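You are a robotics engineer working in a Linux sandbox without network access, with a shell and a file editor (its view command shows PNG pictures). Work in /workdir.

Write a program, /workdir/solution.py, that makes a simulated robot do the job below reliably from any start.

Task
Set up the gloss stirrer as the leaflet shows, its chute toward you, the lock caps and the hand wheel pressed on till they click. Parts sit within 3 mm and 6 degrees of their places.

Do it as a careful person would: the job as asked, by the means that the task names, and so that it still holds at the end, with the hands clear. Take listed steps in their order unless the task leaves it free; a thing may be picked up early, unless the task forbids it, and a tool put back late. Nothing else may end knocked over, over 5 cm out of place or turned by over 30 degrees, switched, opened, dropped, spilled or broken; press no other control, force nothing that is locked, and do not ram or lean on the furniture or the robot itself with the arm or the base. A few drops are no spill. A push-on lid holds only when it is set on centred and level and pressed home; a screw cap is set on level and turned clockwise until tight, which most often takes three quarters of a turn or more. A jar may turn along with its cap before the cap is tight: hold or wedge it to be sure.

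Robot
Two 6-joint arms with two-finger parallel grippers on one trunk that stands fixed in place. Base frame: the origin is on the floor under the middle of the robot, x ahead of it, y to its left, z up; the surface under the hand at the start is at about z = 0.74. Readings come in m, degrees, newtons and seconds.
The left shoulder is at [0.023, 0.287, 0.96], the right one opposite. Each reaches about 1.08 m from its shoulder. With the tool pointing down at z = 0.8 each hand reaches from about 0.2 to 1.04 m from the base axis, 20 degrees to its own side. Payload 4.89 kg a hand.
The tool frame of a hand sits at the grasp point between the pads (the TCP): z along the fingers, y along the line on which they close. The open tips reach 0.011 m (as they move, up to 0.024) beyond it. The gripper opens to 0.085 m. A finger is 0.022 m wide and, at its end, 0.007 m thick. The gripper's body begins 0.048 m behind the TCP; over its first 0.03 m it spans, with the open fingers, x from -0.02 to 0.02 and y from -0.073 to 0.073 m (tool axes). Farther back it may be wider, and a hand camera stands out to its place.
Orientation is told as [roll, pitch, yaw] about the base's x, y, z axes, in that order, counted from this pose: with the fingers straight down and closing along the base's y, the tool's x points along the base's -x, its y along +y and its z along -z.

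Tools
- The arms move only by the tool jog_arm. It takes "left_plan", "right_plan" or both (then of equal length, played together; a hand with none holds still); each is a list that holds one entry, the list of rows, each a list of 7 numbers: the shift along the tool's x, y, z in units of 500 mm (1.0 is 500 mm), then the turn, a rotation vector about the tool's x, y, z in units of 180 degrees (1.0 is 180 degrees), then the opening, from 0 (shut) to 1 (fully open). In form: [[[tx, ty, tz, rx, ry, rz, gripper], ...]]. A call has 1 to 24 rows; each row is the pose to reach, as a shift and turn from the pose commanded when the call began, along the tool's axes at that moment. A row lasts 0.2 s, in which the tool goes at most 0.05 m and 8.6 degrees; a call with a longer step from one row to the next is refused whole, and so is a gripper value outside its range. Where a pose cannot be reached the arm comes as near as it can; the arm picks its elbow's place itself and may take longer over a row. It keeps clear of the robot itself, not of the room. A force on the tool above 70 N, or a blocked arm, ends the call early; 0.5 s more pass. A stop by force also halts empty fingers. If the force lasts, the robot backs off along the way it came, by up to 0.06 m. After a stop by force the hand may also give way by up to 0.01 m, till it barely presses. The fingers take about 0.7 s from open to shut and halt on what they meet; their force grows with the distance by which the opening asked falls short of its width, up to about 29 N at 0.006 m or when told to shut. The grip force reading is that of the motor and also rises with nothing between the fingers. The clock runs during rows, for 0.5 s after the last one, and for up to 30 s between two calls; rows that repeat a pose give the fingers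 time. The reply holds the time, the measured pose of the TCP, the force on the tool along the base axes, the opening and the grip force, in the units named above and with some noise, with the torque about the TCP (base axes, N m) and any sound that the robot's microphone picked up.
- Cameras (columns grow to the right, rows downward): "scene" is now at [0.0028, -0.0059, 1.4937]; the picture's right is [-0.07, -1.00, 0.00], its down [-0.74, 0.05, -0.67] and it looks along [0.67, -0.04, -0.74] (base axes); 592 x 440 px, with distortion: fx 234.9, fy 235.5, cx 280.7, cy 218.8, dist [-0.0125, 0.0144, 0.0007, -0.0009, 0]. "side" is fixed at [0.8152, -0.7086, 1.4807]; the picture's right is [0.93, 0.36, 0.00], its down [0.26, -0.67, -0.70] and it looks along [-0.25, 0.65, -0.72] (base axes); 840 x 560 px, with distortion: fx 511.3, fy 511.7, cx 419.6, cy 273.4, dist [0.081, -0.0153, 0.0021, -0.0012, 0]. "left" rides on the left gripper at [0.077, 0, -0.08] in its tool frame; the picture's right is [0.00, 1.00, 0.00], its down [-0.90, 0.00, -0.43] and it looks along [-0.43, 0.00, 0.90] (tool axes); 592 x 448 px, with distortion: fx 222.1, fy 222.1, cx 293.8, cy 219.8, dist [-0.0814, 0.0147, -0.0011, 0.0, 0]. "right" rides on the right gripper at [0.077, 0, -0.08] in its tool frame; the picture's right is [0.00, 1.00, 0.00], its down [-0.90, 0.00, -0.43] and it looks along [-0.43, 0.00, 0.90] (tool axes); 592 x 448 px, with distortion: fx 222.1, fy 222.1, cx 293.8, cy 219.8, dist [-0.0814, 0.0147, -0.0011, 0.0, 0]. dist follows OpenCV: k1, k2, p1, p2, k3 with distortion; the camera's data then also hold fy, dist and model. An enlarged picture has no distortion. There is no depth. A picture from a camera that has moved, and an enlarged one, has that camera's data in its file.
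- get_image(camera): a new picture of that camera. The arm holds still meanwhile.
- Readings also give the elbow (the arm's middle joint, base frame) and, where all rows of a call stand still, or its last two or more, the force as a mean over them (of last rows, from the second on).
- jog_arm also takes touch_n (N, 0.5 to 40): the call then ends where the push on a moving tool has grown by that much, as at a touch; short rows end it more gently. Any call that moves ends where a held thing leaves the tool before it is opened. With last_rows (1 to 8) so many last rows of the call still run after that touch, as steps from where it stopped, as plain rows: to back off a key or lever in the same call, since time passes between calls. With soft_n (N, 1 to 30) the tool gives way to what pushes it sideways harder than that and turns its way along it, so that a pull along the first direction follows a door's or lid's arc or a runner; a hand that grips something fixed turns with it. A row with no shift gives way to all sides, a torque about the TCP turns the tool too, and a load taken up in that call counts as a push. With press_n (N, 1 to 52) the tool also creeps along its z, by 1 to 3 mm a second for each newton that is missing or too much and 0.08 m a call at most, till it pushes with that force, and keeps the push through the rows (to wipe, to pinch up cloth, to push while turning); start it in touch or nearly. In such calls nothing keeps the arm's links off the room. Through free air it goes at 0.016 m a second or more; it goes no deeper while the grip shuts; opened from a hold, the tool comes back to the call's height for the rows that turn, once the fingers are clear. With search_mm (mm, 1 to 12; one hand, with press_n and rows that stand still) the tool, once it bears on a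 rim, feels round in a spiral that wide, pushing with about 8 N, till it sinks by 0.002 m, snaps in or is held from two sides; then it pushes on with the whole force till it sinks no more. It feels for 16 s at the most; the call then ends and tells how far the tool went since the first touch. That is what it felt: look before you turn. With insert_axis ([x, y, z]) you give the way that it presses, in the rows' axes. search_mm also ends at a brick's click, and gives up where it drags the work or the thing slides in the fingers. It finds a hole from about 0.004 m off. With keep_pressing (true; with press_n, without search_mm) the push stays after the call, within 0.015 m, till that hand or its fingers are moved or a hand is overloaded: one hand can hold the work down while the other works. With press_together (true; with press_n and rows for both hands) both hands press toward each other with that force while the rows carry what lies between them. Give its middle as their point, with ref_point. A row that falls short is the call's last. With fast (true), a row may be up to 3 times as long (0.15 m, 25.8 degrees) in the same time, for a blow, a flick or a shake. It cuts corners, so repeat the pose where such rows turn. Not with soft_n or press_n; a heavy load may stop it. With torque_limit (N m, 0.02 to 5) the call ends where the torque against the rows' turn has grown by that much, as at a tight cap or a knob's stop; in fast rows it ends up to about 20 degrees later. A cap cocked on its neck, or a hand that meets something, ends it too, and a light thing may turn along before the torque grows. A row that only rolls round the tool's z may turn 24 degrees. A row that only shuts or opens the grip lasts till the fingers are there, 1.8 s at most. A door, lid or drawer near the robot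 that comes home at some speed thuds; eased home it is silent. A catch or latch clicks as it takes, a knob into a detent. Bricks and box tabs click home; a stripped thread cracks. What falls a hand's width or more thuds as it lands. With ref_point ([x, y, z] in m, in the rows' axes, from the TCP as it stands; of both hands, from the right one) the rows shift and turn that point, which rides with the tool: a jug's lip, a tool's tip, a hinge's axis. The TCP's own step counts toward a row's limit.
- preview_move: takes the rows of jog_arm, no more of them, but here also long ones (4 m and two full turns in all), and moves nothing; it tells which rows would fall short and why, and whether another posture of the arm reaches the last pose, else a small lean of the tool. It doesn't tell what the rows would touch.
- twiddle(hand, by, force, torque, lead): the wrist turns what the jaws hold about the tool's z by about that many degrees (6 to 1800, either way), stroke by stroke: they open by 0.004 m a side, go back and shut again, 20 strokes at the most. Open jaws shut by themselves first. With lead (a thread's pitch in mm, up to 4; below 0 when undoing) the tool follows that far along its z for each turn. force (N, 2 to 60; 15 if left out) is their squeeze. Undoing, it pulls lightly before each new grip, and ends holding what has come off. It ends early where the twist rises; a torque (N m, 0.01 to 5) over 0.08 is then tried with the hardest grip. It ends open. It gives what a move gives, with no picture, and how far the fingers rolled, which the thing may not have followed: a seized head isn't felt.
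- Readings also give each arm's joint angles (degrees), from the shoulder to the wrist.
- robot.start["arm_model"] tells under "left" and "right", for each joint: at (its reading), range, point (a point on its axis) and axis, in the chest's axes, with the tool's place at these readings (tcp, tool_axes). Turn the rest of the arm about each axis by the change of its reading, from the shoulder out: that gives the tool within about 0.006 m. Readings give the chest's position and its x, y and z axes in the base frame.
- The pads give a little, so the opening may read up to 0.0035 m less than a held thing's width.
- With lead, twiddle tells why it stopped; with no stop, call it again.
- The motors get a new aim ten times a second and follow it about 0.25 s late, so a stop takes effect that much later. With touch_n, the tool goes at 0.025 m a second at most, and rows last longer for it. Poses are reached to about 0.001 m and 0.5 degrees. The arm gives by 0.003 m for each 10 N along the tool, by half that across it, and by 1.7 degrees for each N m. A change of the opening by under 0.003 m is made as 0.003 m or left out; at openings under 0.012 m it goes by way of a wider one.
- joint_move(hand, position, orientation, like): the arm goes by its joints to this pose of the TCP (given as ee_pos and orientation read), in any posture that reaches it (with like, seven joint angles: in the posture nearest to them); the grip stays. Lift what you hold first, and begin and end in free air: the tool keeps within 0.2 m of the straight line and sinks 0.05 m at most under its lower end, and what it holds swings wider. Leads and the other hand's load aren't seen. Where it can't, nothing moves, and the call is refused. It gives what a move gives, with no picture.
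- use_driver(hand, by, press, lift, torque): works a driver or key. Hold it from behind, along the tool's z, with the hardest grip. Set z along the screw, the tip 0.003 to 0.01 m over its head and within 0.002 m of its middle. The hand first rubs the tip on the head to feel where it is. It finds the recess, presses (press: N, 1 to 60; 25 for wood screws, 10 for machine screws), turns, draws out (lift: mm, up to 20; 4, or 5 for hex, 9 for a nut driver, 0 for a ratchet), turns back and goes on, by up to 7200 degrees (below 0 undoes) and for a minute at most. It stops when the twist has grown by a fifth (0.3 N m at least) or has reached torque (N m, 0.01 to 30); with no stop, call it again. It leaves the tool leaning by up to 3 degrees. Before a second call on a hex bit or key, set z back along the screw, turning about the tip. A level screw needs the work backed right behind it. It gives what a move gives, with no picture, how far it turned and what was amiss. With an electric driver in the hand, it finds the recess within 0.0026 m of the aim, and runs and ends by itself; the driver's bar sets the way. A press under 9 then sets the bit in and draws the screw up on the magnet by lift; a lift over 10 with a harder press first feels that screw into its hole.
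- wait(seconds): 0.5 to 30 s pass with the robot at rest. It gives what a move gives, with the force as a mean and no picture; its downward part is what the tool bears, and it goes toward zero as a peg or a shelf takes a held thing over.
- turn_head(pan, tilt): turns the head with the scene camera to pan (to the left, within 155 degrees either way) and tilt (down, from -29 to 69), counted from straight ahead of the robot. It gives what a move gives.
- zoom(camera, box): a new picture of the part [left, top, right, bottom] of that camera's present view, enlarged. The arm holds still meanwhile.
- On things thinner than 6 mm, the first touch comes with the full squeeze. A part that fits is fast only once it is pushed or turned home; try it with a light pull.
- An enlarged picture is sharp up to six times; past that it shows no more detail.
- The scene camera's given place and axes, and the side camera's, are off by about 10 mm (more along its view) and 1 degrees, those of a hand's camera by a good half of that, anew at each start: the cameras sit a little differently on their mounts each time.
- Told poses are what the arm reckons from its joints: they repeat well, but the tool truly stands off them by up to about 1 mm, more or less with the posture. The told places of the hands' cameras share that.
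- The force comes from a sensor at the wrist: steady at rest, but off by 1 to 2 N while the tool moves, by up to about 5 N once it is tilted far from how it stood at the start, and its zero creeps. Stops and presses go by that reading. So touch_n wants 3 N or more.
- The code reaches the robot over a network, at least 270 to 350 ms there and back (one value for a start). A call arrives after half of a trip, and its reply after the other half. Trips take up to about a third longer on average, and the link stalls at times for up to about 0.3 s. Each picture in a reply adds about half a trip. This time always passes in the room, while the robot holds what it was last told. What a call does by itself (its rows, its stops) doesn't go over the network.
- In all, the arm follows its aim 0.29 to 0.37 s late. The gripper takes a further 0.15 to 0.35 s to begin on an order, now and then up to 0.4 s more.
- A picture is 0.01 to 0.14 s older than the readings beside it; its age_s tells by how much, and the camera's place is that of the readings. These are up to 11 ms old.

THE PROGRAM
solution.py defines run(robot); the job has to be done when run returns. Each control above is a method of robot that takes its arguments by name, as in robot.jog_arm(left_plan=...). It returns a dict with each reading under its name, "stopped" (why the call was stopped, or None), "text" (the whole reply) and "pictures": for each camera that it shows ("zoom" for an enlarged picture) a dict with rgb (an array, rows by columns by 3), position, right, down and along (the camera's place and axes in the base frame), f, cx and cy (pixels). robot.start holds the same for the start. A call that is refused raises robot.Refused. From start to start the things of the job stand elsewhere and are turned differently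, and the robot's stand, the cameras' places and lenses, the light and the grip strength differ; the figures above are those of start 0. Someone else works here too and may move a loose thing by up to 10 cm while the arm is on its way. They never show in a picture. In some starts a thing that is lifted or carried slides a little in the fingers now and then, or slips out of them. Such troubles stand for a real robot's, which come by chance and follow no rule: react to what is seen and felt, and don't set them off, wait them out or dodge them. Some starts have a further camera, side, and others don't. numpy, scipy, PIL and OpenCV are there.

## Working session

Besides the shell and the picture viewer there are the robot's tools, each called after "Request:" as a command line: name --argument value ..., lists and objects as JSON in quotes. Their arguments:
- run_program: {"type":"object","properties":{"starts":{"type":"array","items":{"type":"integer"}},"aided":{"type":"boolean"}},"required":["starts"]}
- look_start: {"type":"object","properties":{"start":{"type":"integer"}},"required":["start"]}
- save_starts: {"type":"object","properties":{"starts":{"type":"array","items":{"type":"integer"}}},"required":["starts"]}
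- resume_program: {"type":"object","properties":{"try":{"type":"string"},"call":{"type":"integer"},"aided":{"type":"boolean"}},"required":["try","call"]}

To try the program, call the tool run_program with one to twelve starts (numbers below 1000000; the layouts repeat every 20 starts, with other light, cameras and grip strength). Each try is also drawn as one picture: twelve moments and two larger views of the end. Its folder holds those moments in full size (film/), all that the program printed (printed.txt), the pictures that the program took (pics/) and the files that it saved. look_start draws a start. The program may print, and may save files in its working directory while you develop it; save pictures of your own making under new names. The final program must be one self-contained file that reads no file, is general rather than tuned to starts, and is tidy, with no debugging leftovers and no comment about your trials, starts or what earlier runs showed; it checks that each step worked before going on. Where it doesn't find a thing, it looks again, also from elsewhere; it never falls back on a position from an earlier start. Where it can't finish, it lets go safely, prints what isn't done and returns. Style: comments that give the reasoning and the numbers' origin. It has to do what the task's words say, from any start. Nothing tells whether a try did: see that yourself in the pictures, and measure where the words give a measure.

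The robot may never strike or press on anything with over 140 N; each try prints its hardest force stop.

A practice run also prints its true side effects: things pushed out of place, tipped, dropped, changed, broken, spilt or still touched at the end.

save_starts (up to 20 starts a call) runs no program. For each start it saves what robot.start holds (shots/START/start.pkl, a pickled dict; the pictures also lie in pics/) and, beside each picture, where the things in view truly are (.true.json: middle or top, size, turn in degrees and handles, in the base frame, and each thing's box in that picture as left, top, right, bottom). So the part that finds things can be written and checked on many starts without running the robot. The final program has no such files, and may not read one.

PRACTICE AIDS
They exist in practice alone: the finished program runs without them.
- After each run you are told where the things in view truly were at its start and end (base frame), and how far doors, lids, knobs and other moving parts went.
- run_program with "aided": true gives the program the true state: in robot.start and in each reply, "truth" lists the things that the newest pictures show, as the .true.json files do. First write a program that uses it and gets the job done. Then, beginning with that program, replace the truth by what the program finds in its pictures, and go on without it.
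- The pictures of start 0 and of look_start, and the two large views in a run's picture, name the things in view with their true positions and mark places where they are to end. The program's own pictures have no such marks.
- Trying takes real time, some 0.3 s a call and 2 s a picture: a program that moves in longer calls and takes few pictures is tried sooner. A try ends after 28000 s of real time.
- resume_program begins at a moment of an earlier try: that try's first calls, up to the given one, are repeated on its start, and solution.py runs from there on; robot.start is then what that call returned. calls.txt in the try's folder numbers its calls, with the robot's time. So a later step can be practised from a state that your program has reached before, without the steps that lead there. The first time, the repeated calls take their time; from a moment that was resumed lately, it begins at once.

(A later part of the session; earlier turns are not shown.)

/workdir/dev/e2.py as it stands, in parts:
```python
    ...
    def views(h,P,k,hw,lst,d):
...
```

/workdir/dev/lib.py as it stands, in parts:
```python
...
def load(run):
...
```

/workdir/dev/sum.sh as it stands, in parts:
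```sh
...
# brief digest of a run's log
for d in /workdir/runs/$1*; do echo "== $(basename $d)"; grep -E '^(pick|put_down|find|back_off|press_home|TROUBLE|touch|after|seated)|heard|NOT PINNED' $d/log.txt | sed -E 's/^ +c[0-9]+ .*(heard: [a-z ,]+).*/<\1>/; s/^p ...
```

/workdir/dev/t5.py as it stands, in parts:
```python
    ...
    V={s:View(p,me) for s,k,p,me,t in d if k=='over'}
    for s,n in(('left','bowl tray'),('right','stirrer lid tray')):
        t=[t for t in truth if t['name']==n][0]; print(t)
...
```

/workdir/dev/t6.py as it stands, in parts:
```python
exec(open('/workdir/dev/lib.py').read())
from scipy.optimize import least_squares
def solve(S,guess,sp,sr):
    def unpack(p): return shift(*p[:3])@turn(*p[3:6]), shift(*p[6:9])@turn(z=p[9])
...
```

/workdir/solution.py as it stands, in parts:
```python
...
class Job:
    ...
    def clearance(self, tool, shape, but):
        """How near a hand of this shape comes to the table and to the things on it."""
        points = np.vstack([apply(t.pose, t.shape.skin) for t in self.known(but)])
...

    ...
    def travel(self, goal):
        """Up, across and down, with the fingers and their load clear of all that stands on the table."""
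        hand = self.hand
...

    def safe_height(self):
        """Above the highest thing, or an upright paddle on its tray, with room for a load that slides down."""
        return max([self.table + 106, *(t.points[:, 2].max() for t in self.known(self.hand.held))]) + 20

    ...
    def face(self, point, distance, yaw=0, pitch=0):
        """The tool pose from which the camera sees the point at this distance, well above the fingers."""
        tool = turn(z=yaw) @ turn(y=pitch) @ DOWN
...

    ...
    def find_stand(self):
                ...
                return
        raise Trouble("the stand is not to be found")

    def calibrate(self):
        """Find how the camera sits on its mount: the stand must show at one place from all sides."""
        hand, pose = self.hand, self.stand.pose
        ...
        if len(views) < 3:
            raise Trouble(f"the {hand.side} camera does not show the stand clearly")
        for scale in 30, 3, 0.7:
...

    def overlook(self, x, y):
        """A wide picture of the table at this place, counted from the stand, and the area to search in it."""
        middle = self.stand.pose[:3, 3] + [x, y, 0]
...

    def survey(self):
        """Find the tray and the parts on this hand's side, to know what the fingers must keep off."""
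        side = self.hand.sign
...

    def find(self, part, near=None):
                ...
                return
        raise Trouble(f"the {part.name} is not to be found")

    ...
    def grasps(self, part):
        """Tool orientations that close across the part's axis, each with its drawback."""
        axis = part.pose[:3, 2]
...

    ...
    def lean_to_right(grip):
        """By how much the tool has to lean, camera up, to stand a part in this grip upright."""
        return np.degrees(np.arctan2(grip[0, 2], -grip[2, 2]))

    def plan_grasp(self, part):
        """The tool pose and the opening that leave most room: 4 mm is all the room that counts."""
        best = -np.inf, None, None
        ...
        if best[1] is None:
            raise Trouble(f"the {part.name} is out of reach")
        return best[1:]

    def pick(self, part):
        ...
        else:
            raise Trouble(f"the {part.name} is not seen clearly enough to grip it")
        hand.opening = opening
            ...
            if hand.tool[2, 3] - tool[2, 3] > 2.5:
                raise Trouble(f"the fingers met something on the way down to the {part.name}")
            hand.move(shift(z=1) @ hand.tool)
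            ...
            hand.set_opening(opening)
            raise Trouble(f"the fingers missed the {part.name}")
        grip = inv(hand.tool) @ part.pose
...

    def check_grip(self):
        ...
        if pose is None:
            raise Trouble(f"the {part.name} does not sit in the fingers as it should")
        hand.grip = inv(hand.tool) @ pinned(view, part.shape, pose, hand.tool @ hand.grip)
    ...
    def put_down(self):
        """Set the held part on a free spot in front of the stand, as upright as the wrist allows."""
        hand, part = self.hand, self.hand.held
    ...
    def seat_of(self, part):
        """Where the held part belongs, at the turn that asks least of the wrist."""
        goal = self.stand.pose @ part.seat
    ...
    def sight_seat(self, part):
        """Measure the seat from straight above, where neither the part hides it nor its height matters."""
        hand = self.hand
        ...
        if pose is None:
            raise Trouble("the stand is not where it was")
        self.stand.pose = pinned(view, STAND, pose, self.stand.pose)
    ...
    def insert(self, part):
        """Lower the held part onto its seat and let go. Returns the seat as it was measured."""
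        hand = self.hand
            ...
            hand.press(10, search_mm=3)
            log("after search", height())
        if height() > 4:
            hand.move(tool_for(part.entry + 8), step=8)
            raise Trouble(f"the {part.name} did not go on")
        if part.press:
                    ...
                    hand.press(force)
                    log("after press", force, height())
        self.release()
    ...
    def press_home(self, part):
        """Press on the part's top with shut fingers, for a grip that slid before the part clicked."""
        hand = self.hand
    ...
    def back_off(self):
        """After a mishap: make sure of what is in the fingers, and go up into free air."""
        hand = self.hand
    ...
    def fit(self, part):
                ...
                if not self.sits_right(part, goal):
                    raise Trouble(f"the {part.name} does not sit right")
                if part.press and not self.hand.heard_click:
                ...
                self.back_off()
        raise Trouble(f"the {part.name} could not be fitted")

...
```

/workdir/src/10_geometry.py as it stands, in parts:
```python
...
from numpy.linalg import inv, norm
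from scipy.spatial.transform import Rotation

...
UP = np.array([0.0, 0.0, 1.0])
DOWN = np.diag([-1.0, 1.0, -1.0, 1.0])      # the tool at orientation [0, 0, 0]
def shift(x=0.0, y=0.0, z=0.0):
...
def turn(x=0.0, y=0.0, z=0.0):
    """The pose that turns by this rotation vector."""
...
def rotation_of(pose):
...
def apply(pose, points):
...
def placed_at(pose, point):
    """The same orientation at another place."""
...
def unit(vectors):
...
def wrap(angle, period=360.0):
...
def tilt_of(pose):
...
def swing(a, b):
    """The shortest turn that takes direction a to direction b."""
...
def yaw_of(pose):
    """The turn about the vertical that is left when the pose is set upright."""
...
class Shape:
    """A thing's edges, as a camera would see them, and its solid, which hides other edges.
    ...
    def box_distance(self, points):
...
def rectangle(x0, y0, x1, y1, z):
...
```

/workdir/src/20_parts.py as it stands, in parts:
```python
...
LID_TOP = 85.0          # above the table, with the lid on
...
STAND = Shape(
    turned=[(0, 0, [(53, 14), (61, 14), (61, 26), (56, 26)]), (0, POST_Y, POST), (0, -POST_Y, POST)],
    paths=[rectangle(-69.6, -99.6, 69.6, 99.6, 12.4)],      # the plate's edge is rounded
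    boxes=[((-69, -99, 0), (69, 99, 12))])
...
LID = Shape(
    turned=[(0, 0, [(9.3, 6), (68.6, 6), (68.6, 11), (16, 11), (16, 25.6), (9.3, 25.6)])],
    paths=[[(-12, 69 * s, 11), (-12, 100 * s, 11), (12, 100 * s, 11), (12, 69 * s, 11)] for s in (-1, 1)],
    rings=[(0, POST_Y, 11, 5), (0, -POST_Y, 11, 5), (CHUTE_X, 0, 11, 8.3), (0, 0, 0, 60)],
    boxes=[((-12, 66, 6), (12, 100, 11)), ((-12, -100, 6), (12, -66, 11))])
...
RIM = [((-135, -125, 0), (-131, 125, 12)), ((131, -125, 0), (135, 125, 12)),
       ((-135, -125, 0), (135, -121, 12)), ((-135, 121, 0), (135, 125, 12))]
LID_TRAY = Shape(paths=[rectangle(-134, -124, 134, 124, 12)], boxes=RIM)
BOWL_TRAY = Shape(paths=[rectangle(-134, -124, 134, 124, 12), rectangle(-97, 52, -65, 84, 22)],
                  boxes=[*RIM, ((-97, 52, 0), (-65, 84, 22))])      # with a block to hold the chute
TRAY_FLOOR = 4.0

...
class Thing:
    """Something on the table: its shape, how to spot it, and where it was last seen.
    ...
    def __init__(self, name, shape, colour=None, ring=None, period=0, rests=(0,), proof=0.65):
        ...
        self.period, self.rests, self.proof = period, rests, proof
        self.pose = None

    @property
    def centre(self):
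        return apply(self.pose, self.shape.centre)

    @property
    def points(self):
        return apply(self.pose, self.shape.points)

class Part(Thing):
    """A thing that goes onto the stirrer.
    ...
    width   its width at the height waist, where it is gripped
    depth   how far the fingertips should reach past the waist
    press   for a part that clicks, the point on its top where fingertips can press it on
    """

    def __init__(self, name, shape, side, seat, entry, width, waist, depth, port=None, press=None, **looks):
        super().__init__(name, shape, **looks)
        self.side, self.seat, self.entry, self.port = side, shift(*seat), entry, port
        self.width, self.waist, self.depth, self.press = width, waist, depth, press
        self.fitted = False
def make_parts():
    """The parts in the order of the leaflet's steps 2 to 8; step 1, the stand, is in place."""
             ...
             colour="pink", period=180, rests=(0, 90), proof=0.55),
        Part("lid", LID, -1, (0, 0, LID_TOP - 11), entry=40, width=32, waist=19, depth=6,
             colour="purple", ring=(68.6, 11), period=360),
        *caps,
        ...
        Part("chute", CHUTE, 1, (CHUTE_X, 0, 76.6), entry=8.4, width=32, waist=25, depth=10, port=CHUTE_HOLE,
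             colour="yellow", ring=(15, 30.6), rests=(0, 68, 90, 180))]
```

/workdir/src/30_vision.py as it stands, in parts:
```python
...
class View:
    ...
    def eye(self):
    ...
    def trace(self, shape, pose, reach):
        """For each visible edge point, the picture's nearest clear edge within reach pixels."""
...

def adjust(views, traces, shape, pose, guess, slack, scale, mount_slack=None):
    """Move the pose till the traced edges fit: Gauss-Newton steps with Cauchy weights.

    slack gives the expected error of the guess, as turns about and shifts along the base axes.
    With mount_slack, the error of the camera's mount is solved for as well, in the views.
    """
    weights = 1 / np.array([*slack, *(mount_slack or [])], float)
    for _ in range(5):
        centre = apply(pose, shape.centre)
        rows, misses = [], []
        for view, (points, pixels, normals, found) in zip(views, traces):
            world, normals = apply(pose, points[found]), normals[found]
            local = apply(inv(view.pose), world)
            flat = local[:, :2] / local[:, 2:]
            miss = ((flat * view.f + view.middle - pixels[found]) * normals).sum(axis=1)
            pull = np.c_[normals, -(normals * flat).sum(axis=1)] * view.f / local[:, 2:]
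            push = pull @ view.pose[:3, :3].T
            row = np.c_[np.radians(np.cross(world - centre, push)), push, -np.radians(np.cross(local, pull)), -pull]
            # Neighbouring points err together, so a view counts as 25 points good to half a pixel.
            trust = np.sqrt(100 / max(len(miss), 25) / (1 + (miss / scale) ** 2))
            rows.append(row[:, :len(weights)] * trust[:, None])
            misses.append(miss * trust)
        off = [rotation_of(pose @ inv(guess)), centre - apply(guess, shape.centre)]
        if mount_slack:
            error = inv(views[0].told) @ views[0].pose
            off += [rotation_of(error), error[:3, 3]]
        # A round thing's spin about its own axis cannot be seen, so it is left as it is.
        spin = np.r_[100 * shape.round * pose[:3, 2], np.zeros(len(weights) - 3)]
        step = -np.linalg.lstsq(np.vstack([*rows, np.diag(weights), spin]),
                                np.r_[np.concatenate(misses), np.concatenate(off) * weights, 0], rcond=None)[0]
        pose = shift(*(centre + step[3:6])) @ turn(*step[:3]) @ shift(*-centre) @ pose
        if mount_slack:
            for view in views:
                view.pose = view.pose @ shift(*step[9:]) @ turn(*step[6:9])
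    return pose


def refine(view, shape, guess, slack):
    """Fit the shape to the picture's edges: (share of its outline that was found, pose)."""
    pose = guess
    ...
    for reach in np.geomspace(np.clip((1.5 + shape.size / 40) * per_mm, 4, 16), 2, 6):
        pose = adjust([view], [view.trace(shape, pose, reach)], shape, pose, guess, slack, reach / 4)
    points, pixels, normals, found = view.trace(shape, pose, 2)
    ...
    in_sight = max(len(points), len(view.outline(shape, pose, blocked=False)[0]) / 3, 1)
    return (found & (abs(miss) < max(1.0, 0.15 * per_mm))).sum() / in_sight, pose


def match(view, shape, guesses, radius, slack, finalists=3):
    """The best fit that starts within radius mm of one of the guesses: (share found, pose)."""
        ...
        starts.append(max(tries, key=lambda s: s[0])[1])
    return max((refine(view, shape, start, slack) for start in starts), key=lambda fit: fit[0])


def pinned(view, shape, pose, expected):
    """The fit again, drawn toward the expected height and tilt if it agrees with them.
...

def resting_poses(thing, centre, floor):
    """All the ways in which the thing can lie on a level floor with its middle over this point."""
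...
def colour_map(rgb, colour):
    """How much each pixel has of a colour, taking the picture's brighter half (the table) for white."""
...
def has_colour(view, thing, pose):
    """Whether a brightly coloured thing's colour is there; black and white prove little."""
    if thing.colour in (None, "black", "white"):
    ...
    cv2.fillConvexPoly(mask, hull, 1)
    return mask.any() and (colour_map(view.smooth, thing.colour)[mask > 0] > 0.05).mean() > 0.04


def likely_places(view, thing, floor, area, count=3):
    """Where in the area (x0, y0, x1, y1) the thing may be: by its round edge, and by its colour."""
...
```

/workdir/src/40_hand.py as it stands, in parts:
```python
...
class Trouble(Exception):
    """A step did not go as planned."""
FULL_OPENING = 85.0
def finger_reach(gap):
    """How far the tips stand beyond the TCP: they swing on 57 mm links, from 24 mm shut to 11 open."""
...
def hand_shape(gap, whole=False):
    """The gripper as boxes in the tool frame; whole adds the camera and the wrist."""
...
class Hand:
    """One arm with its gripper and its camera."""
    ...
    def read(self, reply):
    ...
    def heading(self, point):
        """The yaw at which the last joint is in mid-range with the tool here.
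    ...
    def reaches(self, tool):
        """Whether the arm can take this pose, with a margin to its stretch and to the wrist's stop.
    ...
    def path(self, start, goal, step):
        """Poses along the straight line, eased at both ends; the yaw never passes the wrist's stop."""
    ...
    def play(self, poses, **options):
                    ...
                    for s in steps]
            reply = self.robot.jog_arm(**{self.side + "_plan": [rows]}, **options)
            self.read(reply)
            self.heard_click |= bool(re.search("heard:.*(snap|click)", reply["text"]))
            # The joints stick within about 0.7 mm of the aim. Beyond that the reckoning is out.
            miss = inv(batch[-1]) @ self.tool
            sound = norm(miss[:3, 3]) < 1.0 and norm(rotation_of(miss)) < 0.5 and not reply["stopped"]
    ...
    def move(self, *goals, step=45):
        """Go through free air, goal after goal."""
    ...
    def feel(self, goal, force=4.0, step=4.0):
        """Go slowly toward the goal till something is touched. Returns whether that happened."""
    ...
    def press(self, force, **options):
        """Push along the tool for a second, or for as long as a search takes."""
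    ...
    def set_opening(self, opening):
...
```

```bash
cd /workdir && cp -r src /tmp/src_v1 && python3 - <<'EOF'
import re
def sub(fn, a, b, cnt=1):
    s=open(fn).read(); assert s.count(a)>=1, (fn,a); open(fn,'w').write(s.replace(a,b) if cnt==0 else s.replace(a,b,cnt))
G,P,V,H='src/10_geometry.py','src/20_parts.py','src/30_vision.py','src/40_hand.py'
sub(G,'from scipy.spatial.transform import Rotation','from scipy.optimize import least_squares\nfrom scipy.spatial.transform import Rotation')

# ---- vision
sub(V,'''def adjust(views, traces, shape, pose, guess, slack, scale, mount_slack=None):
    """Move the pose till the traced edges fit: Gauss-Newton steps with Cauchy weights.

    slack gives the expected error of the guess, as turns about and shifts along the base axes.
    With mount_slack, the error of the camera's mount is solved for as well, in the views.
    """
    weights = 1 / np.array([*slack, *(mount_slack or [])], float)
    for _ in range(5):
        centre = apply(pose, shape.centre)
        rows, misses = [], []
        for view, (points, pixels, normals, found) in zip(views, traces):
            world, normals = apply(pose, points[found]), normals[found]
            local = apply(inv(view.pose), world)
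            flat = local[:, :2] / local[:, 2:]
            miss = ((flat * view.f + view.middle - pixels[found]) * normals).sum(axis=1)
            pull = np.c_[normals, -(normals * flat).sum(axis=1)] * view.f / local[:, 2:]
            push = pull @ view.pose[:3, :3].T
            row = np.c_[np.radians(np.cross(world - centre, push)), push, -np.radians(np.cross(local, pull)), -pull]
            # Neighbouring points err together, so a view counts as 25 points good to half a pixel.
            trust = np.sqrt(100 / max(len(miss), 25) / (1 + (miss / scale) ** 2))
            rows.append(row[:, :len(weights)] * trust[:, None])
            misses.append(miss * trust)
        off = [rotation_of(pose @ inv(guess)), centre - apply(guess, shape.centre)]
        if mount_slack:
            error = inv(views[0].told) @ views[0].pose
            off += [rotation_of(error), error[:3, 3]]
        # A round thing's spin about its own axis cannot be seen, so it is left as it is.
        spin = np.r_[100 * shape.round * pose[:3, 2], np.zeros(len(weights) - 3)]
        step = -np.linalg.lstsq(np.vstack([*rows, np.diag(weights), spin]),
                                np.r_[np.concatenate(misses), np.concatenate(off) * weights, 0], rcond=None)[0]
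        pose = shift(*(centre + step[3:6])) @ turn(*step[:3]) @ shift(*-centre) @ pose
        if mount_slack:
            for view in views:
                view.pose = view.pose @ shift(*step[9:]) @ turn(*step[6:9])
    return pose
''','''def adjust(view, shape, pose, guess, slack, reach):
    """Move the pose till the edges within reach pixels fit: Gauss-Newton steps with Cauchy weights.

    slack gives the expected error of the guess, as turns about and shifts along the base axes.
    """
    *traced, found = view.trace(shape, pose, reach)
    points, pixels, normals = (column[found] for column in traced)
    weights = 1 / np.array(slack, float)
    for _ in range(5):
        centre, world = apply(pose, shape.centre), apply(pose, points)
        local = apply(inv(view.pose), world)
        flat = local[:, :2] / local[:, 2:]
        miss = ((flat * view.f + view.middle - pixels) * normals).sum(axis=1)
        push = (np.c_[normals, -(normals * flat).sum(axis=1)] * view.f / local[:, 2:]) @ view.pose[:3, :3].T
        # Neighbouring points err together, so a view counts as 25 points good to half a pixel.
        trust = np.sqrt(100 / max(len(miss), 25) / (1 + (4 * miss / reach) ** 2))
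        rows = np.c_[np.radians(np.cross(world - centre, push)), push] * trust[:, None]
        off = np.r_[rotation_of(pose @ inv(guess)), centre - apply(guess, shape.centre)]
        # A round thing's spin about its own axis cannot be seen, so it is left as it is.
        spin = np.r_[100 * shape.round * pose[:3, 2], 0, 0, 0]
        step = -np.linalg.lstsq(np.vstack([rows, np.diag(weights), spin]),
                                np.r_[miss * trust, off * weights, 0], rcond=None)[0]
        pose = shift(*(centre + step[3:])) @ turn(*step[:3]) @ shift(*-centre) @ pose
    return pose
''')
sub(V,'''    """Fit the shape to the picture's edges: (share of its outline that was found, pose)."""''','''    """Fit the shape to the picture's edges: (share of its outline that was found, pose, merit)."""''')
sub(V,'pose = adjust([view], [view.trace(shape, pose, reach)], shape, pose, guess, slack, reach / 4)','pose = adjust(view, shape, pose, guess, slack, reach)')
sub(V,'''    return (found & (abs(miss) < max(1.0, 0.15 * per_mm))).sum() / in_sight, pose
''','''    share = (found & (abs(miss) < max(1.0, 0.15 * per_mm))).sum() / in_sight
    # Any outline finds about 0.4 of itself by chance; of two poses, the one that explains more wins.
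    return share, pose, (share - 0.4) * in_sight
''')
sub(V,'''    return max((refine(view, shape, start, slack) for start in starts), key=lambda fit: fit[0])
''','''    return max((refine(view, shape, start, slack) for start in starts), key=lambda fit: fit[2])[:2]
''')
sub(V,'''    """Whether a brightly coloured thing's colour is there; black and white prove little."""''','''    """Whether a brightly coloured thing's colour is there, and ends there; black and white prove little."""''')
sub(V,'''    return mask.any() and (colour_map(view.smooth, thing.colour)[mask > 0] > 0.05).mean() > 0.04
''','''    away = cv2.distanceTransform(1 - mask, cv2.DIST_L2, 3) / np.sqrt(mask.sum() + 1)
    coloured = colour_map(view.smooth, thing.colour) > 0.05
    inside, around = (coloured[zone].sum() / (zone.sum() + 1) for zone in (mask > 0, abs(away - 0.2) < 0.1))
    return inside > 0.15 and (around < inside / 2 or thing.colour == "purple")      # the lid may lie on the stand
''')
sub(V,'''def resting_poses(''','''def solve_mount(sightings, guess):
    """The error of a camera's mount, from sightings (told camera pose, stand in that camera).

    Returns it, the stand's pose, and how many sightings agree with both within 2 mm.
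    """
    def unpack(values):
        return shift(*values[:3]) @ turn(*values[3:6]), shift(*values[6:9]) @ turn(z=values[9])

    def misses(values):
        error, stand = unpack(values)
        offs = [inv(stand) @ told @ error @ seen for told, seen in sightings]
        return np.array([np.r_[apply(off, STAND.centre) - STAND.centre, rotation_of(off)] for off in offs])

    def weighed(values):    # a sighting is good to 0.5 mm and 0.1 degrees, a mount to 10 mm and 0.7 degrees
        return np.r_[(misses(values) / np.repeat([0.5, 0.1], 3)).ravel(), values[:3] / 10, values[3:6] / 0.7]

    best = least_squares(weighed, np.r_[np.zeros(6), guess[:3, 3], yaw_of(guess)], loss="soft_l1").x
    return *unpack(best), (norm(misses(best)[:, :3], axis=1) < 2).sum()


def resting_poses(''')

# ---- parts
sub(P,'''BOWL_TRAY = Shape(paths=[rectangle(-134, -124, 134, 124, 12), rectangle(-97, 52, -65, 84, 22)],
                  boxes=[*RIM, ((-97, 52, 0), (-65, 84, 22))])      # with a block to hold the chute
''','''BOWL_TRAY = Shape(      # with a block to hold the chute and a peg to hold the paddle
    paths=[rectangle(-134, -124, 134, 124, 12), rectangle(-97, 52, -65, 84, 22)],
    boxes=[*RIM, ((-97, 52, 0), (-65, 84, 22)), ((-90, -48, 0), (-82, -40, 24))])
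''')
sub(P,'''        self.pose = None

    @property
    def centre''','''        self.pose = None
        self.missed_at = None       # where it was before it went missing

    def lose(self):
        if self.pose is not None:
            self.missed_at, self.pose = self.centre, None

    @property
    def centre''')
sub(P,'''    depth   how far the fingertips should reach past the waist
''','''    depth   how far the fingertips should reach past the waist
    holds   the yaws of the tool, counted from the part's, at which it may be gripped
''')
sub(P,'''    def __init__(self, name, shape, side, seat, entry, width, waist, depth, port=None, press=None, **looks):''','''    def __init__(self, name, shape, side, seat, entry, width, waist, depth, holds=range(0, 360, 10),
                 port=None, press=None, **looks):''')
sub(P,'''        self.width, self.waist, self.depth, self.press = width, waist, depth, press''','''        self.width, self.waist, self.depth, self.holds, self.press = width, waist, depth, holds, press''')
sub(P,'''        Part("lid", LID, -1, (0, 0, LID_TOP - 11), entry=40, width=32, waist=19, depth=6,
             colour="purple", ring=(68.6, 11), period=360),''','''        # The lid's hub has twelve faces; between pads that sit on its corners the lid would creep round.
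        Part("lid", LID, -1, (0, 0, LID_TOP - 11), entry=40, width=32, waist=19, depth=6, holds=range(15, 360, 30),
             colour="purple", ring=(68.6, 11), period=360, proof=0.72),''')
sub(P,'''colour="yellow", ring=(15, 30.6), rests=(0, 68, 90, 180))]''','''colour="yellow", ring=(15, 30.6), rests=(0, 68, 90, 180), proof=0.5)]''')

# ---- hand
sub(H,'''            reply = self.robot.jog_arm(**{self.side + "_plan": [rows]}, **options)
''','''            try:
                reply = self.robot.jog_arm(**{self.side + "_plan": [rows]}, **options)
            except self.robot.Refused as refusal:
                return str(refusal)
''')
EOF
cat > src/50_job.py <<'EOF'


# ---------------------------------------------------------------- the job

# How far a guess may be out, as turns about and shifts along the base axes.
STEADY = (3, 3, 5, 10, 10, 4)       # a thing that stands level
LYING = (10, 10, 10, 10, 10, 6)     # a thing that may lean, or sit on a tray's rim
HELD = (6, 6, 6, 5, 5, 8)           # a thing in the fingers
ROUGH = (2, 2, 3, 10, 10, 15)       # the stand, seen by a camera that is not yet calibrated

LEANS = (-25, 65)       # the tool's leans, camera up, at which the hand stays off the table


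def lean_to_right(grip):
    """By how much the tool has to lean, camera up, to stand a part in this grip upright."""
    return np.degrees(np.arctan2(grip[0, 2], -grip[2, 2]))


class Job:
    def __init__(self, robot):
        self.hands = {1: Hand(robot, "left"), -1: Hand(robot, "right")}
        self.hand = self.hands[-1]      # the one at work; the other is parked
        self.stand = Thing("stand", STAND, "purple", (58, 26), period=180)
        self.parts = make_parts()
        self.trays = {1: Thing("bowl tray", BOWL_TRAY), -1: Thing("lid tray", LID_TRAY)}
        self.table = 740.0

    # ------------------------------------------------------------ what is where

    def known(self, but=None):
        if self.hand.held:
            self.hand.held.pose = self.hand.tool @ self.hand.grip
        return [t for t in (self.stand, *self.trays.values(), *self.parts) if t.pose is not None and t is not but]

    def stack_top(self):
        """The radius and the height of what a part that falls onto the stirrer's middle lands on."""
        bowl, _, lid = self.parts[:3]
        return (68.0, LID_TOP) if lid.fitted else (50.0, 17.3) if bowl.fitted else (0.0, 12.0)

    def floor_at(self, points):
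        """The height of the table, the tray, the stand's plate or the stirrer under these points."""
        rise = np.zeros(np.shape(points)[:-1])
        for base, half, height in (*((tray, (133, 123), TRAY_FLOOR) for tray in self.trays.values()),
                                   (self.stand, (69, 99), 12.0)):
            if base.pose is not None:
                rise = np.where((abs(apply(inv(base.pose), points)[..., :2]) < half).all(axis=-1), height, rise)
        if self.stand.pose is not None:
            radius, height = self.stack_top()
            rise = np.where(norm((points - self.stand.centre)[..., :2], axis=-1) < radius, height, rise)
        return self.table + rise

    def clearance(self, tool, shape, but):
        """How near a hand of this shape comes to the table and to the things on it."""
        points = np.vstack([apply(t.pose, t.shape.skin) for t in self.known(but)])
        points = apply(inv(tool), points[norm(points - tool[:3, 3], axis=1) < 200])
        corners = apply(tool, shape.points)
        return min(shape.box_distance(points).min(initial=99), (corners[:, 2] - self.floor_at(corners)).min())

    # ------------------------------------------------------------ getting about

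    def safe_height(self):
        """Above the highest thing, or an upright paddle on its tray, with room for a load that slides down."""
        return max([self.table + 106, *(t.points[:, 2].max() for t in self.known(self.hand.held))]) + 20

    def travel(self, goal):
        """Up, across and down, with the fingers and their load clear of all that stands on the table."""
        hand = self.hand
        if norm((goal - hand.aim)[:2, 3]) < 10 and norm(rotation_of(inv(goal) @ hand.aim)) < 10:
            return hand.move(goal)
        body = hand_shape(min(hand.gap, hand.opening), whole=True).points
        if hand.held:
            body = np.vstack([body, apply(hand.grip, hand.held.shape.points)])
        height = max(self.safe_height() - (body @ pose[2, :3]).min() for pose in hand.path(hand.aim, goal, 20))
        ends = [placed_at(pose, [*pose[:2, 3], max(pose[2, 3], height)]) for pose in (hand.aim, goal)]
        hand.move(*ends, goal)

    def park(self):
        self.travel(shift(450, 450 * self.hand.sign, self.table + 320) @ DOWN)

    def use(self, side):
        if self.hand is not self.hands[side]:
            self.park()
            self.hand = self.hands[side]

    def face(self, point, distance, yaw=0, pitch=0):
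        """The tool pose from which the camera sees the point at this distance, well above the fingers."""
        tool = turn(z=yaw) @ turn(y=pitch) @ DOWN
        sight = tool[:3, :3] @ unit(np.array([-0.17, 0, 1]))
        return placed_at(tool, point - distance * sight - self.hand.camera_at(tool)[:3, 3])

    def look(self, point, radius, but=None):
        return self.hand.look(point, radius, [(t.shape, t.pose) for t in self.known(but)])

    def measure(self, thing, guesses, radius, slack=STEADY):
        """A close look at a thing that should be within radius mm of a guess: its pose, or None.

        The first guess is the expected pose.
        """
        view = self.look(apply(guesses[0], thing.shape.centre), thing.shape.size + radius, thing)
        share, pose = match(view, thing.shape, guesses, radius, slack)
        return pinned(view, thing.shape, pose, guesses[0]) if share > thing.proof else None

    # ------------------------------------------------------------ finding things

    def spot(self, view, thing, area, level):
        """Search an area of this level for the thing, and make sure of it in an enlarged picture."""
        slack = ROUGH if thing is self.stand else LYING if len(thing.rests) > 1 else STEADY
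        for place in likely_places(view, thing, level, area):
            if any(norm(place - other.centre[:2]) < 12 for other in self.known(thing)
                   if other in self.parts and not other.fitted):
                continue
            floor = self.floor_at(np.array([*place, level]))
            share, pose = match(view, thing.shape, resting_poses(thing, place, floor), 15, slack)
            if share < thing.proof - 0.15 or not has_colour(view, thing, pose):
                continue
            centre = apply(pose, thing.shape.centre)
            close = self.look(centre, thing.shape.size + 15, thing)
            share, pose = match(close, thing.shape, [pose, *resting_poses(thing, centre, floor)], 8, slack, 6)
            taken = any(other.shape is thing.shape and norm(other.centre - centre) < 15 for other in self.known(thing))
            if share > thing.proof and has_colour(close, thing, pose) and not taken:
                thing.pose = pose
                return True
        return False

    def find_stand(self):
        self.stand.pose = None
        for x, y in (650, 0), (550, 100), (550, -100), (750, 0):
            middle = np.array([x, y, self.table])
            self.travel(self.face(middle, 380))
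            if self.spot(self.look(middle, 260), self.stand, (x - 220, y - 260, x + 220, y + 260), self.table):
                # Of its two like ends, +x is the one away from the robot.
                self.stand.pose = shift(*self.stand.pose[:3, 3]) @ turn(z=wrap(yaw_of(self.stand.pose), 180))
                return
        raise Trouble("the stand is not to be found")

    def calibrate(self):
        """Find how the camera sits on its mount: the stand must show at one place from all sides."""
        hand = self.hand
        for attempt in range(3):
            if attempt or self.stand.pose is None:
                self.find_stand()
            sightings = []
            for distance, yaw, pitch in (340, 0, 0), (300, 70, -15), (260, 0, -30), (300, -70, -15), (260, 0, 0):
                tool = self.face(self.stand.centre, distance, yaw, pitch)
                if hand.reaches(tool):
                    self.travel(tool)
                    view = hand.look(self.stand.centre, 100)
                    share, pose = match(view, STAND, [self.stand.pose], 35, ROUGH)
                    if share > self.stand.proof:
                        sightings.append((view.told, inv(view.pose) @ pose))
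            if len(sightings) > 2:
                error, pose, agreeing = solve_mount(sightings, self.stand.pose)
                log("calibrated", error[:3, 3], rotation_of(error), pose[:3, 3], yaw_of(pose), agreeing, len(sightings))
                if agreeing >= 4 - attempt // 2:
                    hand.mount_error, self.stand.pose, self.table = error, pose, pose[2, 3]
                    return
        raise Trouble(f"the {hand.side} camera does not show the stand clearly")

    def check_stand(self):
        """Measure the stand again, and follow it with all that is fitted if it has been moved."""
        was = self.stand.pose
        pose = self.measure(self.stand, [was], 15)
        for yaw in 0, 40, -40:
            if pose is None:
                self.travel(self.face(self.stand.centre, 380, yaw))
                pose = self.measure(self.stand, [was @ turn(z=wrap(k, 180)) for k in range(0, 180, 2)], 120)
        if pose is None:
            raise Trouble("the stand is not where it was")
        self.stand.pose = shift(*pose[:2, 3], self.table) @ turn(z=yaw_of(pose))
        for part in self.parts:
            if part.fitted:
                part.pose = self.stand.pose @ inv(was) @ part.pose
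        return norm((self.stand.pose - was)[:2, 3]) < 5 and abs(yaw_of(inv(was) @ self.stand.pose)) < 3

    def overlook(self, x, y):
        """A wide picture of the table at this place, counted from the stand, and the area to search in it."""
        middle = self.stand.pose[:3, 3] + [x, y, 0]
        self.travel(self.face(middle, 400))
        far = min(middle[0] + 230, self.stand.pose[0, 3] + 190)     # the leaflet's pictures begin there
        return self.look(middle, 230), (middle[0] - 200, middle[1] - 240, far, middle[1] + 240)

    def survey(self):
        """Find the tray and the parts on this hand's side, to know what the fingers must keep off."""
        side = self.hand.sign
        tray, parts = self.trays[side], [p for p in self.parts if p.side == side and not p.fitted]
        for part in parts:
            part.lose()
        view, area = self.overlook(-50, 290 * side)
        view.blockers = [blocker for blocker in view.blockers if blocker[0] is not tray.shape]
        guesses = [self.stand.pose @ shift(10, 280 * side) @ turn(z=yaw) for yaw in range(-30, 31, 2)]
        share, pose = match(view, tray.shape, guesses, 110, (0.1, 0.1, 5, 10, 10, 0.5))
        if share > 0.5:
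            tray.pose = pose
        for part in parts:
            self.spot(view, part, area, self.table + 2)

    def find(self, part):
        """Look for a part: on its side, then where it went missing, then all over the table."""
        self.use(part.side)
        self.survey()
        places = [(x, y * side) for side in (part.side, -part.side)
                  for x, y in ((-120, 0), (-200, 200), (-120, 460), (60, 180), (60, 420), (-300, 50))]
        if part.missed_at is not None:
            places.insert(0, (part.missed_at - self.stand.centre)[:2])
        for x, y in places:
            if part.pose is not None:
                break
            if abs(y) > 120:
                self.use(1 if y > 0 else -1)
            view, area = self.overlook(x, y)
            if not self.spot(view, part, area, self.table + 2) and np.hypot(x, y) < 200:
                middle = self.stand.centre[:2]
                self.spot(view, part, (*middle - 70, *middle + 70), self.table + self.stack_top()[1])
        if part.pose is None:
            raise Trouble(f"the {part.name} is not to be found")

    # ------------------------------------------------------------ taking a part

    @staticmethod
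    def grasps(part):
        """Tool orientations that close across the part's axis, each with its drawback."""
        axis = part.pose[:3, 2]
        if tilt_of(part.pose) < 25:
            for hold in part.holds:
                yaw = wrap(hold + (yaw_of(part.pose) if part.period else 0))
                # On the stand the tool has the yaw that it has against the part, if that is not round.
                later = wrap(hold, part.period) if part.period else 0
                yield swing(UP, axis) @ turn(z=yaw) @ DOWN, (yaw / 90) ** 2 + (later / 90) ** 2
            return
        for lean, bearing in [(0, 0), *product((12, 25), range(0, 360, 30))]:
            along = (turn(z=bearing) @ turn(y=lean) @ DOWN)[:3, 2]
            across = np.cross(axis, along)
            if norm(across) < 0.15:
                continue
            for sign in 1, -1:
                tool = np.eye(4)
                y = sign * unit(across)
                tool[:3, :3] = np.c_[np.cross(y, along), y, along]
                lean_needed = lean_to_right(inv(tool) @ part.pose)
                left_over = abs(lean_needed - np.clip(lean_needed, *LEANS))
                yield tool, abs(y[2]) * 3 + abs(lean_needed) / 60 + min(left_over, 30) / 15 + left_over / 60

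    def plan_grasp(self, part):
        """The tool pose and the opening that leave most room: 4 mm is all the room that counts."""
        best = -np.inf, None, None
        waist = apply(part.pose, [0, 0, part.waist])
        shut = hand_shape(part.width, whole=True)
        opened = {spare: hand_shape(part.width + spare, whole=True) for spare in (14, 7)}
        offsets = (0,) if tilt_of(part.pose) < 25 else (0, -5, 5)
        for tool, drawback in sorted(self.grasps(part), key=lambda grasp: grasp[1]):
            for less, aside, spare in product((0, 2, 4), offsets, opened):
                cost = drawback + 0.4 * less + 0.1 * abs(aside) + 0.1 * (14 - spare)
                pose = placed_at(tool, waist) @ shift(aside, 0, part.depth - less - finger_reach(part.width))
                if 8 - cost > best[0] and part.depth - less > 2 and self.hand.reaches(pose):
                    room = min(self.clearance(pose, shape, part) for shape in (shut, opened[spare]))
                    merit = 2 * min(room, 4) - cost - 10 * (room < 0.5)
                    if merit > best[0]:
                        best = merit, pose, part.width + spare
        if best[1] is None:
            raise Trouble(f"the {part.name} is out of reach")
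        log("grasp merit", best[0], "opening", best[2], "tool", best[1][:3, 3].round(1), rotation_of(best[1] @ DOWN).round())
        return best[1:]

    def hover(self, part):
        """Bring the open fingers over the part and measure it from there. Returns the grasp."""
        for _ in range(6):
            if part.pose is None:
                self.find(part)
            offset = part.centre[1] - self.stand.centre[1]
            self.use(part.side if abs(offset) < 120 else 1 if offset > 0 else -1)
            planned, self.hand.opening = self.plan_grasp(part)
            above = part.points[:, 2].max() + 45 + finger_reach(self.hand.opening) - planned[2, 3]
            self.travel(shift(z=above) @ planned)
            floor = self.floor_at(part.centre)
            level = shift(*part.pose[:2, 3], floor) @ turn(z=yaw_of(part.pose))
            guesses = [level, part.pose] if norm(level - part.pose) < 3 else [part.pose]
            pose = self.measure(part, guesses + resting_poses(part, part.centre, floor), 15,
                                LYING if len(part.rests) > 1 else STEADY)
            if pose is None:
                part.lose()
                continue
            part.pose = pose
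            tool, self.hand.opening = self.plan_grasp(part)
            if norm((planned - tool)[:3, 3]) < 9 and norm(rotation_of(inv(planned) @ tool)) < 35:
                self.hand.move(shift(z=above - 15) @ tool)
                return tool
        raise Trouble(f"the {part.name} is not seen clearly enough to grip it")

    def pick(self, part):
        tool = self.hover(part)
        hand, opening = self.hand, self.hand.opening
        if hand.feel(tool):
            if hand.tool[2, 3] - tool[2, 3] > 2.5:
                raise Trouble(f"the fingers met something on the way down to the {part.name}")
            hand.move(shift(z=1) @ hand.tool)
        hand.set_opening(0)
        if not part.width - 5 < hand.gap < part.width + 3:
            hand.set_opening(max(opening, hand.gap + 8))
            raise Trouble(f"the fingers missed the {part.name}")
        grip = inv(hand.tool) @ part.pose
        hand.held, hand.grip = part, shift(y=-apply(grip, [0, 0, part.waist])[1]) @ grip    # the jaws centre it
        hand.move(shift(z=25) @ hand.aim, step=12)

    def check_grip(self):
        """Measure how the part sits in the fingers now: it may slide, pivot between the pads or spin."""
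        hand, part = self.hand, self.hand.held
        waist = shift(*apply(hand.grip, [0, 0, part.waist]))
        grips = [waist @ turn(y=pivot) @ inv(waist) @ hand.grip for pivot in (0, -6, 6, -13, 13, -22, 22)]
        if part.period:
            grips += [hand.grip @ turn(z=spin) for spin in range(-18, 19, 3)]
        pose = self.measure(part, [hand.tool @ grip for grip in grips], 16, HELD)
        if pose is not None:
            hand.grip = inv(hand.tool) @ pose
        return pose is not None

    def release(self):
        hand = self.hand
        hand.held.pose = hand.tool @ hand.grip
        width, hand.held = hand.held.width, None
        hand.set_opening(width + 10)
        hand.move(hand.aim @ shift(z=-12), shift(z=55) @ hand.aim @ shift(z=-12), step=15)

    def put_down(self):
        """Set the held part on a free spot in front of the stand, as upright as the wrist allows."""
        hand, part = self.hand, self.hand.held
        self.check_grip()
        lean = np.clip(lean_to_right(hand.grip), *LEANS)
        shape = hand_shape(FULL_OPENING, whole=True)
        others = np.vstack([t.points for t in self.known(part)])
        options = []
        for x, y in product((-200, -240), (0, 60, 120, 180, 240)):
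            place = self.stand.pose[:3, 3] + [x, y * hand.sign, 0]
            # Leaning sideways, fingers inward, keeps the wrist's links high above the table.
            yaw = hand.heading(place) + 90 * hand.sign if abs(lean) > 20 else 0
            tool = turn(z=yaw) @ DOWN @ turn(y=lean)
            points = apply(tool @ hand.grip, part.shape.points)
            tool = placed_at(tool, place - [*points[:, :2].mean(axis=0), points[:, 2].min()])
            room = min(norm(others[:, :2] - place[:2], axis=1).min() - part.shape.size, 70)
            if hand.reaches(tool):
                options.append((room + 3 * min(self.clearance(shift(z=10) @ tool, shape, part), 10), tool))
        if not options:
            raise Trouble(f"there is no place within reach to put the {part.name} down")
        tool = max(options, key=lambda option: option[0])[1]
        self.travel(shift(z=25) @ tool)
        hand.feel(shift(z=-5) @ tool, step=2)
        self.release()

    # ------------------------------------------------------------ fitting a part

    def seat_of(self, part):
        """Where the held part belongs, at the turn that asks least of the wrist."""
        goal = self.stand.pose @ part.seat
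        yaw = yaw_of(goal @ inv(self.hand.grip) @ DOWN)
        return goal @ turn(z=(wrap(yaw, part.period) if part.period else 0) - yaw)

    def sight_seat(self, part):
        """Measure the seat from straight above, where neither the part hides it nor its height matters."""
        hand = self.hand
        for _ in range(3):
            goal = self.seat_of(part)
            tool = shift(z=self.safe_height() - goal[2, 3]) @ goal @ inv(hand.grip)
            self.travel(shift(*(goal - hand.camera_at(tool))[:2, 3]) @ tool)
            if part.port:
                view = hand.look(apply(goal, part.port.centre), 20)
                share, pose = match(view, part.port, [goal], 5, (0.02, 0.02, 0.02, 3, 3, 0.02))
                if share > 0.7:
                    return pose
            if self.check_stand():
                break
        return self.seat_of(part)

    def insert(self, part):
        """Lower the held part onto its seat and let go. Returns the seat as it was measured."""
        hand = self.hand
        goal = self.sight_seat(part)

        def tool_for(height):
            return shift(z=height) @ goal @ inv(hand.grip)

        def height():
            return (hand.tool @ hand.grip)[2, 3] - goal[2, 3]

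        if not self.check_grip():
            raise Trouble(f"the {part.name} does not sit in the fingers as it should")
        hand.move(tool_for(max(height(), self.safe_height() - goal[2, 3])), tool_for(part.entry + 25), step=25)
        hand.feel(tool_for(part.entry + 6))
        self.check_grip()
        hand.move(tool_for(part.entry + 4), step=5)
        hand.feel(tool_for(-3), step=2)
        log("touch at", height())
        if height() > 2:        # it bears on a rim, or it has slid down in the fingers
            self.check_grip()
        if height() > 2:
            hand.press(10, search_mm=3)
            log("after search", height())
        if height() > 4:
            hand.move(tool_for(part.entry + 8), step=8)
            raise Trouble(f"the {part.name} did not go on")
        if part.press:
            for force in 8, 12, 16, 20, 25:
                if not hand.heard_click and height() > -3:
                    hand.press(force)
                    log("after press", force, height())
        self.release()
        return goal

    def press_home(self, part):
        """Press on the part's top with shut fingers, for a grip that slid before the part clicked."""
        hand = self.hand
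        tool = shift(*(apply(part.pose, part.press) + finger_reach(0) * UP)) @ DOWN
        hand.set_opening(0)
        hand.move(placed_at(tool, [*tool[:2, 3], hand.aim[2, 3]]), shift(z=10) @ tool, step=15)
        hand.feel(shift(z=-4) @ tool, step=2)
        for force in 25, 35, 45:
            if not hand.heard_click:
                hand.press(force)
        hand.move(shift(z=45) @ tool, step=15)

    def sits_right(self, part, goal):
        """Look whether the part is on its seat, from another side if it does not show from here."""
        pose = self.measure(part, [goal], 10)
        for yaw in 50, -50:
            if pose is None:
                self.travel(self.face(apply(goal, part.shape.centre), 200, yaw, -15))
                pose = self.measure(part, [goal], 10, LYING)
        if pose is None:
            part.lose()
            return False
        part.pose, off = pose, inv(goal) @ pose
        log("seated", off[:3, 3], tilt_of(pose), yaw_of(pose))
        return norm(off[:3, 3]) < 2.5 and tilt_of(off) < 4 and (not part.period or abs(yaw_of(off)) < 5)

    def back_off(self):
        """After a mishap: make sure of what is in the fingers, and go up into free air."""
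        hand = self.hand
        hand.set_opening(hand.opening)      # gives fingers that have lost their load the time to shut
        if hand.held and hand.gap < hand.held.width - 5:
            hand.held.pose = hand.tool @ hand.grip
            hand.held.lose()
            hand.held = None
        hand.move(shift(z=max(self.table + 200 - hand.tool[2, 3], 0)) @ hand.tool, step=20)

    def fit(self, part):
        failures = 0        # in a row with the same grip
        for _ in range(9):
            try:
                if failures:
                    self.back_off()
                if not self.hand.held:
                    failures = 0
                    self.pick(part)
                if failures > 1 or abs(lean_to_right(self.hand.grip)) > 20:
                    self.put_down()
                    continue
                self.hand.heard_click = False
                goal = self.insert(part)
                if not self.sits_right(part, goal):
                    raise Trouble(f"the {part.name} does not sit right")
                if part.press and not self.hand.heard_click:
                    self.press_home(part)
                    if not (self.hand.heard_click and self.sits_right(part, goal)):
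                        raise Trouble(f"the {part.name} did not click")
                part.fitted = True
                return
            except Trouble as trouble:
                print(f"Trying again, as {trouble}.")
                failures += 1
        raise Trouble(f"the {part.name} could not be fitted")

    def work(self):
        for side in 1, -1:
            self.use(side)
            self.calibrate()
            self.survey()
        for part in self.parts:
            self.fit(part)

    def leave(self):
        """Put down whatever is still held, and take the hand away."""
        for _ in range(2):
            try:
                if self.hand.held:
                    self.back_off()
                if self.hand.held:
                    self.put_down()
                return self.park()
            except Trouble as trouble:
                print(f"While clearing up, {trouble}.")


def log(*a):
    pass


def run(robot):
    job = Job(robot)
    try:
        job.work()
    except Trouble as trouble:
        print(f"Giving up, as {trouble}.")
    job.leave()
    undone = [part.name for part in job.parts if not part.fitted]
    print("Not fitted: " + ", ".join(undone) + "." if undone else "The stirrer is set up.")
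EOF
./build.sh dev/hook.py
cat > dev/t8.py <<'EOF'
exec(open('/workdir/dev/lib.py').read())
import sys
# re-run the saved matches with the current vision code
for run in sys.argv[1:]:
    out=[]
    for n,r in load(run).items():
        if r['name'] in ('CHUTE','CAP','BUSHING','WHEEL','PADDLE') and r['radius'] in (15,8):
            th=[p for p in make_parts() if p.shape is r['shape']][0]
            c=apply(r['fit'],th.shape.centre); fl=apply(r['fit'],th.shape.points)[:,2].min()
            t=time.time(); q,P=match(r['v'],th.shape,[r['guess']]+resting_poses(th,c,fl),r['radius'],r['slack'],6 if r['radius']==8 else 3)
            out.append('%d %s q%.2f>%.2f tilt%.0f>%.0f d%.1f %s %.1fs'%(n,r['name'],r['q'],q,tilt_of(r['fit']),tilt_of(P),norm(apply(P,th.shape.centre)-c),'' if has_colour(r['v'],th,P) else 'NOCOL',time.time()-t))
    print(run,' | '.join(out))
EOF
python3 dev/t8.py 011_start26 011_start34
```

```text
1310 solution.py
011_start26 25 PADDLE q0.78>0.78 tilt0>0 d1.0  1.4s | 26 PADDLE q0.89>0.88 tilt0>0 d0.0  2.3s | 27 CHUTE q0.63>0.63 tilt176>176 d5.7  0.6s | 28 CHUTE q0.62>0.63 tilt179>180 d1.1  0.9s | 29 CHUTE q0.73>0.73 tilt93>93 d0.5 NOCOL 0.6s | 30 CHUTE q0.44>0.43 tilt57>57 d5.2  0.5s | 31 CHUTE q0.67>0.67 tilt67>67 d1.2 NOCOL 0.5s | 32 CHUTE q0.60>0.61 tilt62>63 d2.9 NOCOL 0.5s | 33 CHUTE q0.47>0.47 tilt68>67 d2.4 NOCOL 0.7s | 42 CAP q0.95>0.95 tilt1>1 d0.0  0.2s | 43 CAP q0.96>0.96 tilt0>0 d0.0  0.4s | 44 CAP q0.43>0.43 tilt19>19 d0.0  0.3s | 45 CAP q0.89>0.92 tilt4>5 d4.3  0.3s | 46 CAP q0.88>0.88 tilt0>0 d0.1  0.5s | 47 BUSHING q1.00>1.00 tilt9>9 d0.0  0.5s | 48 BUSHING q0.93>0.93 tilt0>0 d0.0  0.8s | 49 WHEEL q0.25>0.24 tilt2>2 d19.9  0.6s | 50 WHEEL q0.87>0.87 tilt1>1 d2.4  0.6s | 51 WHEEL q0.89>0.89 tilt0>0 d0.0  1.1s | 57 PADDLE q0.87>0.88 tilt0>0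 d0.2  2.2s
011_start34 11 PADDLE q0.80>0.80 tilt0>0 d0.0  1.6s | 12 PADDLE q0.90>0.90 tilt0>0 d0.1  2.3s | 13 CHUTE q0.89>0.88 tilt68>68 d0.4  0.6s | 14 CHUTE q0.93>0.93 tilt68>68 d0.0  0.9s | 23 CAP q0.91>0.92 tilt1>1 d1.6  0.3s | 24 CAP q0.93>0.93 tilt0>0 d0.0  0.4s | 25 CAP q0.47>0.47 tilt162>163 d5.8  0.3s | 26 CAP q0.87>0.88 tilt4>5 d2.8  0.3s | 27 CAP q0.86>0.86 tilt0>0 d0.0  0.5s | 28 BUSHING q1.00>1.00 tilt8>8 d0.0  0.4s | 29 BUSHING q0.86>0.86 tilt0>0 d0.0  0.7s | 30 WHEEL q0.84>0.83 tilt1>1 d0.4  0.7s | 31 WHEEL q0.83>0.83 tilt0>0 d0.0  1.1s | 41 PADDLE q0.89>0.90 tilt0>0 d0.0  2.2s | 51 CAP q0.87>0.87 tilt0>0 d0.0  0.3s | 56 CAP q0.93>0.93 tilt0>0 d0.0  0.4s | 61 BUSHING q0.94>0.94 tilt1>1 d0.0  0.6s | 66 WHEEL q0.84>0.84 tilt0>0 d0.0  0.8s | 71 CHUTE q0.84>0.86 tilt68>68 d0.0  0.9s | 73 CHUTE q0.85>0.85 tilt0>0 d0.0  0.8s
```

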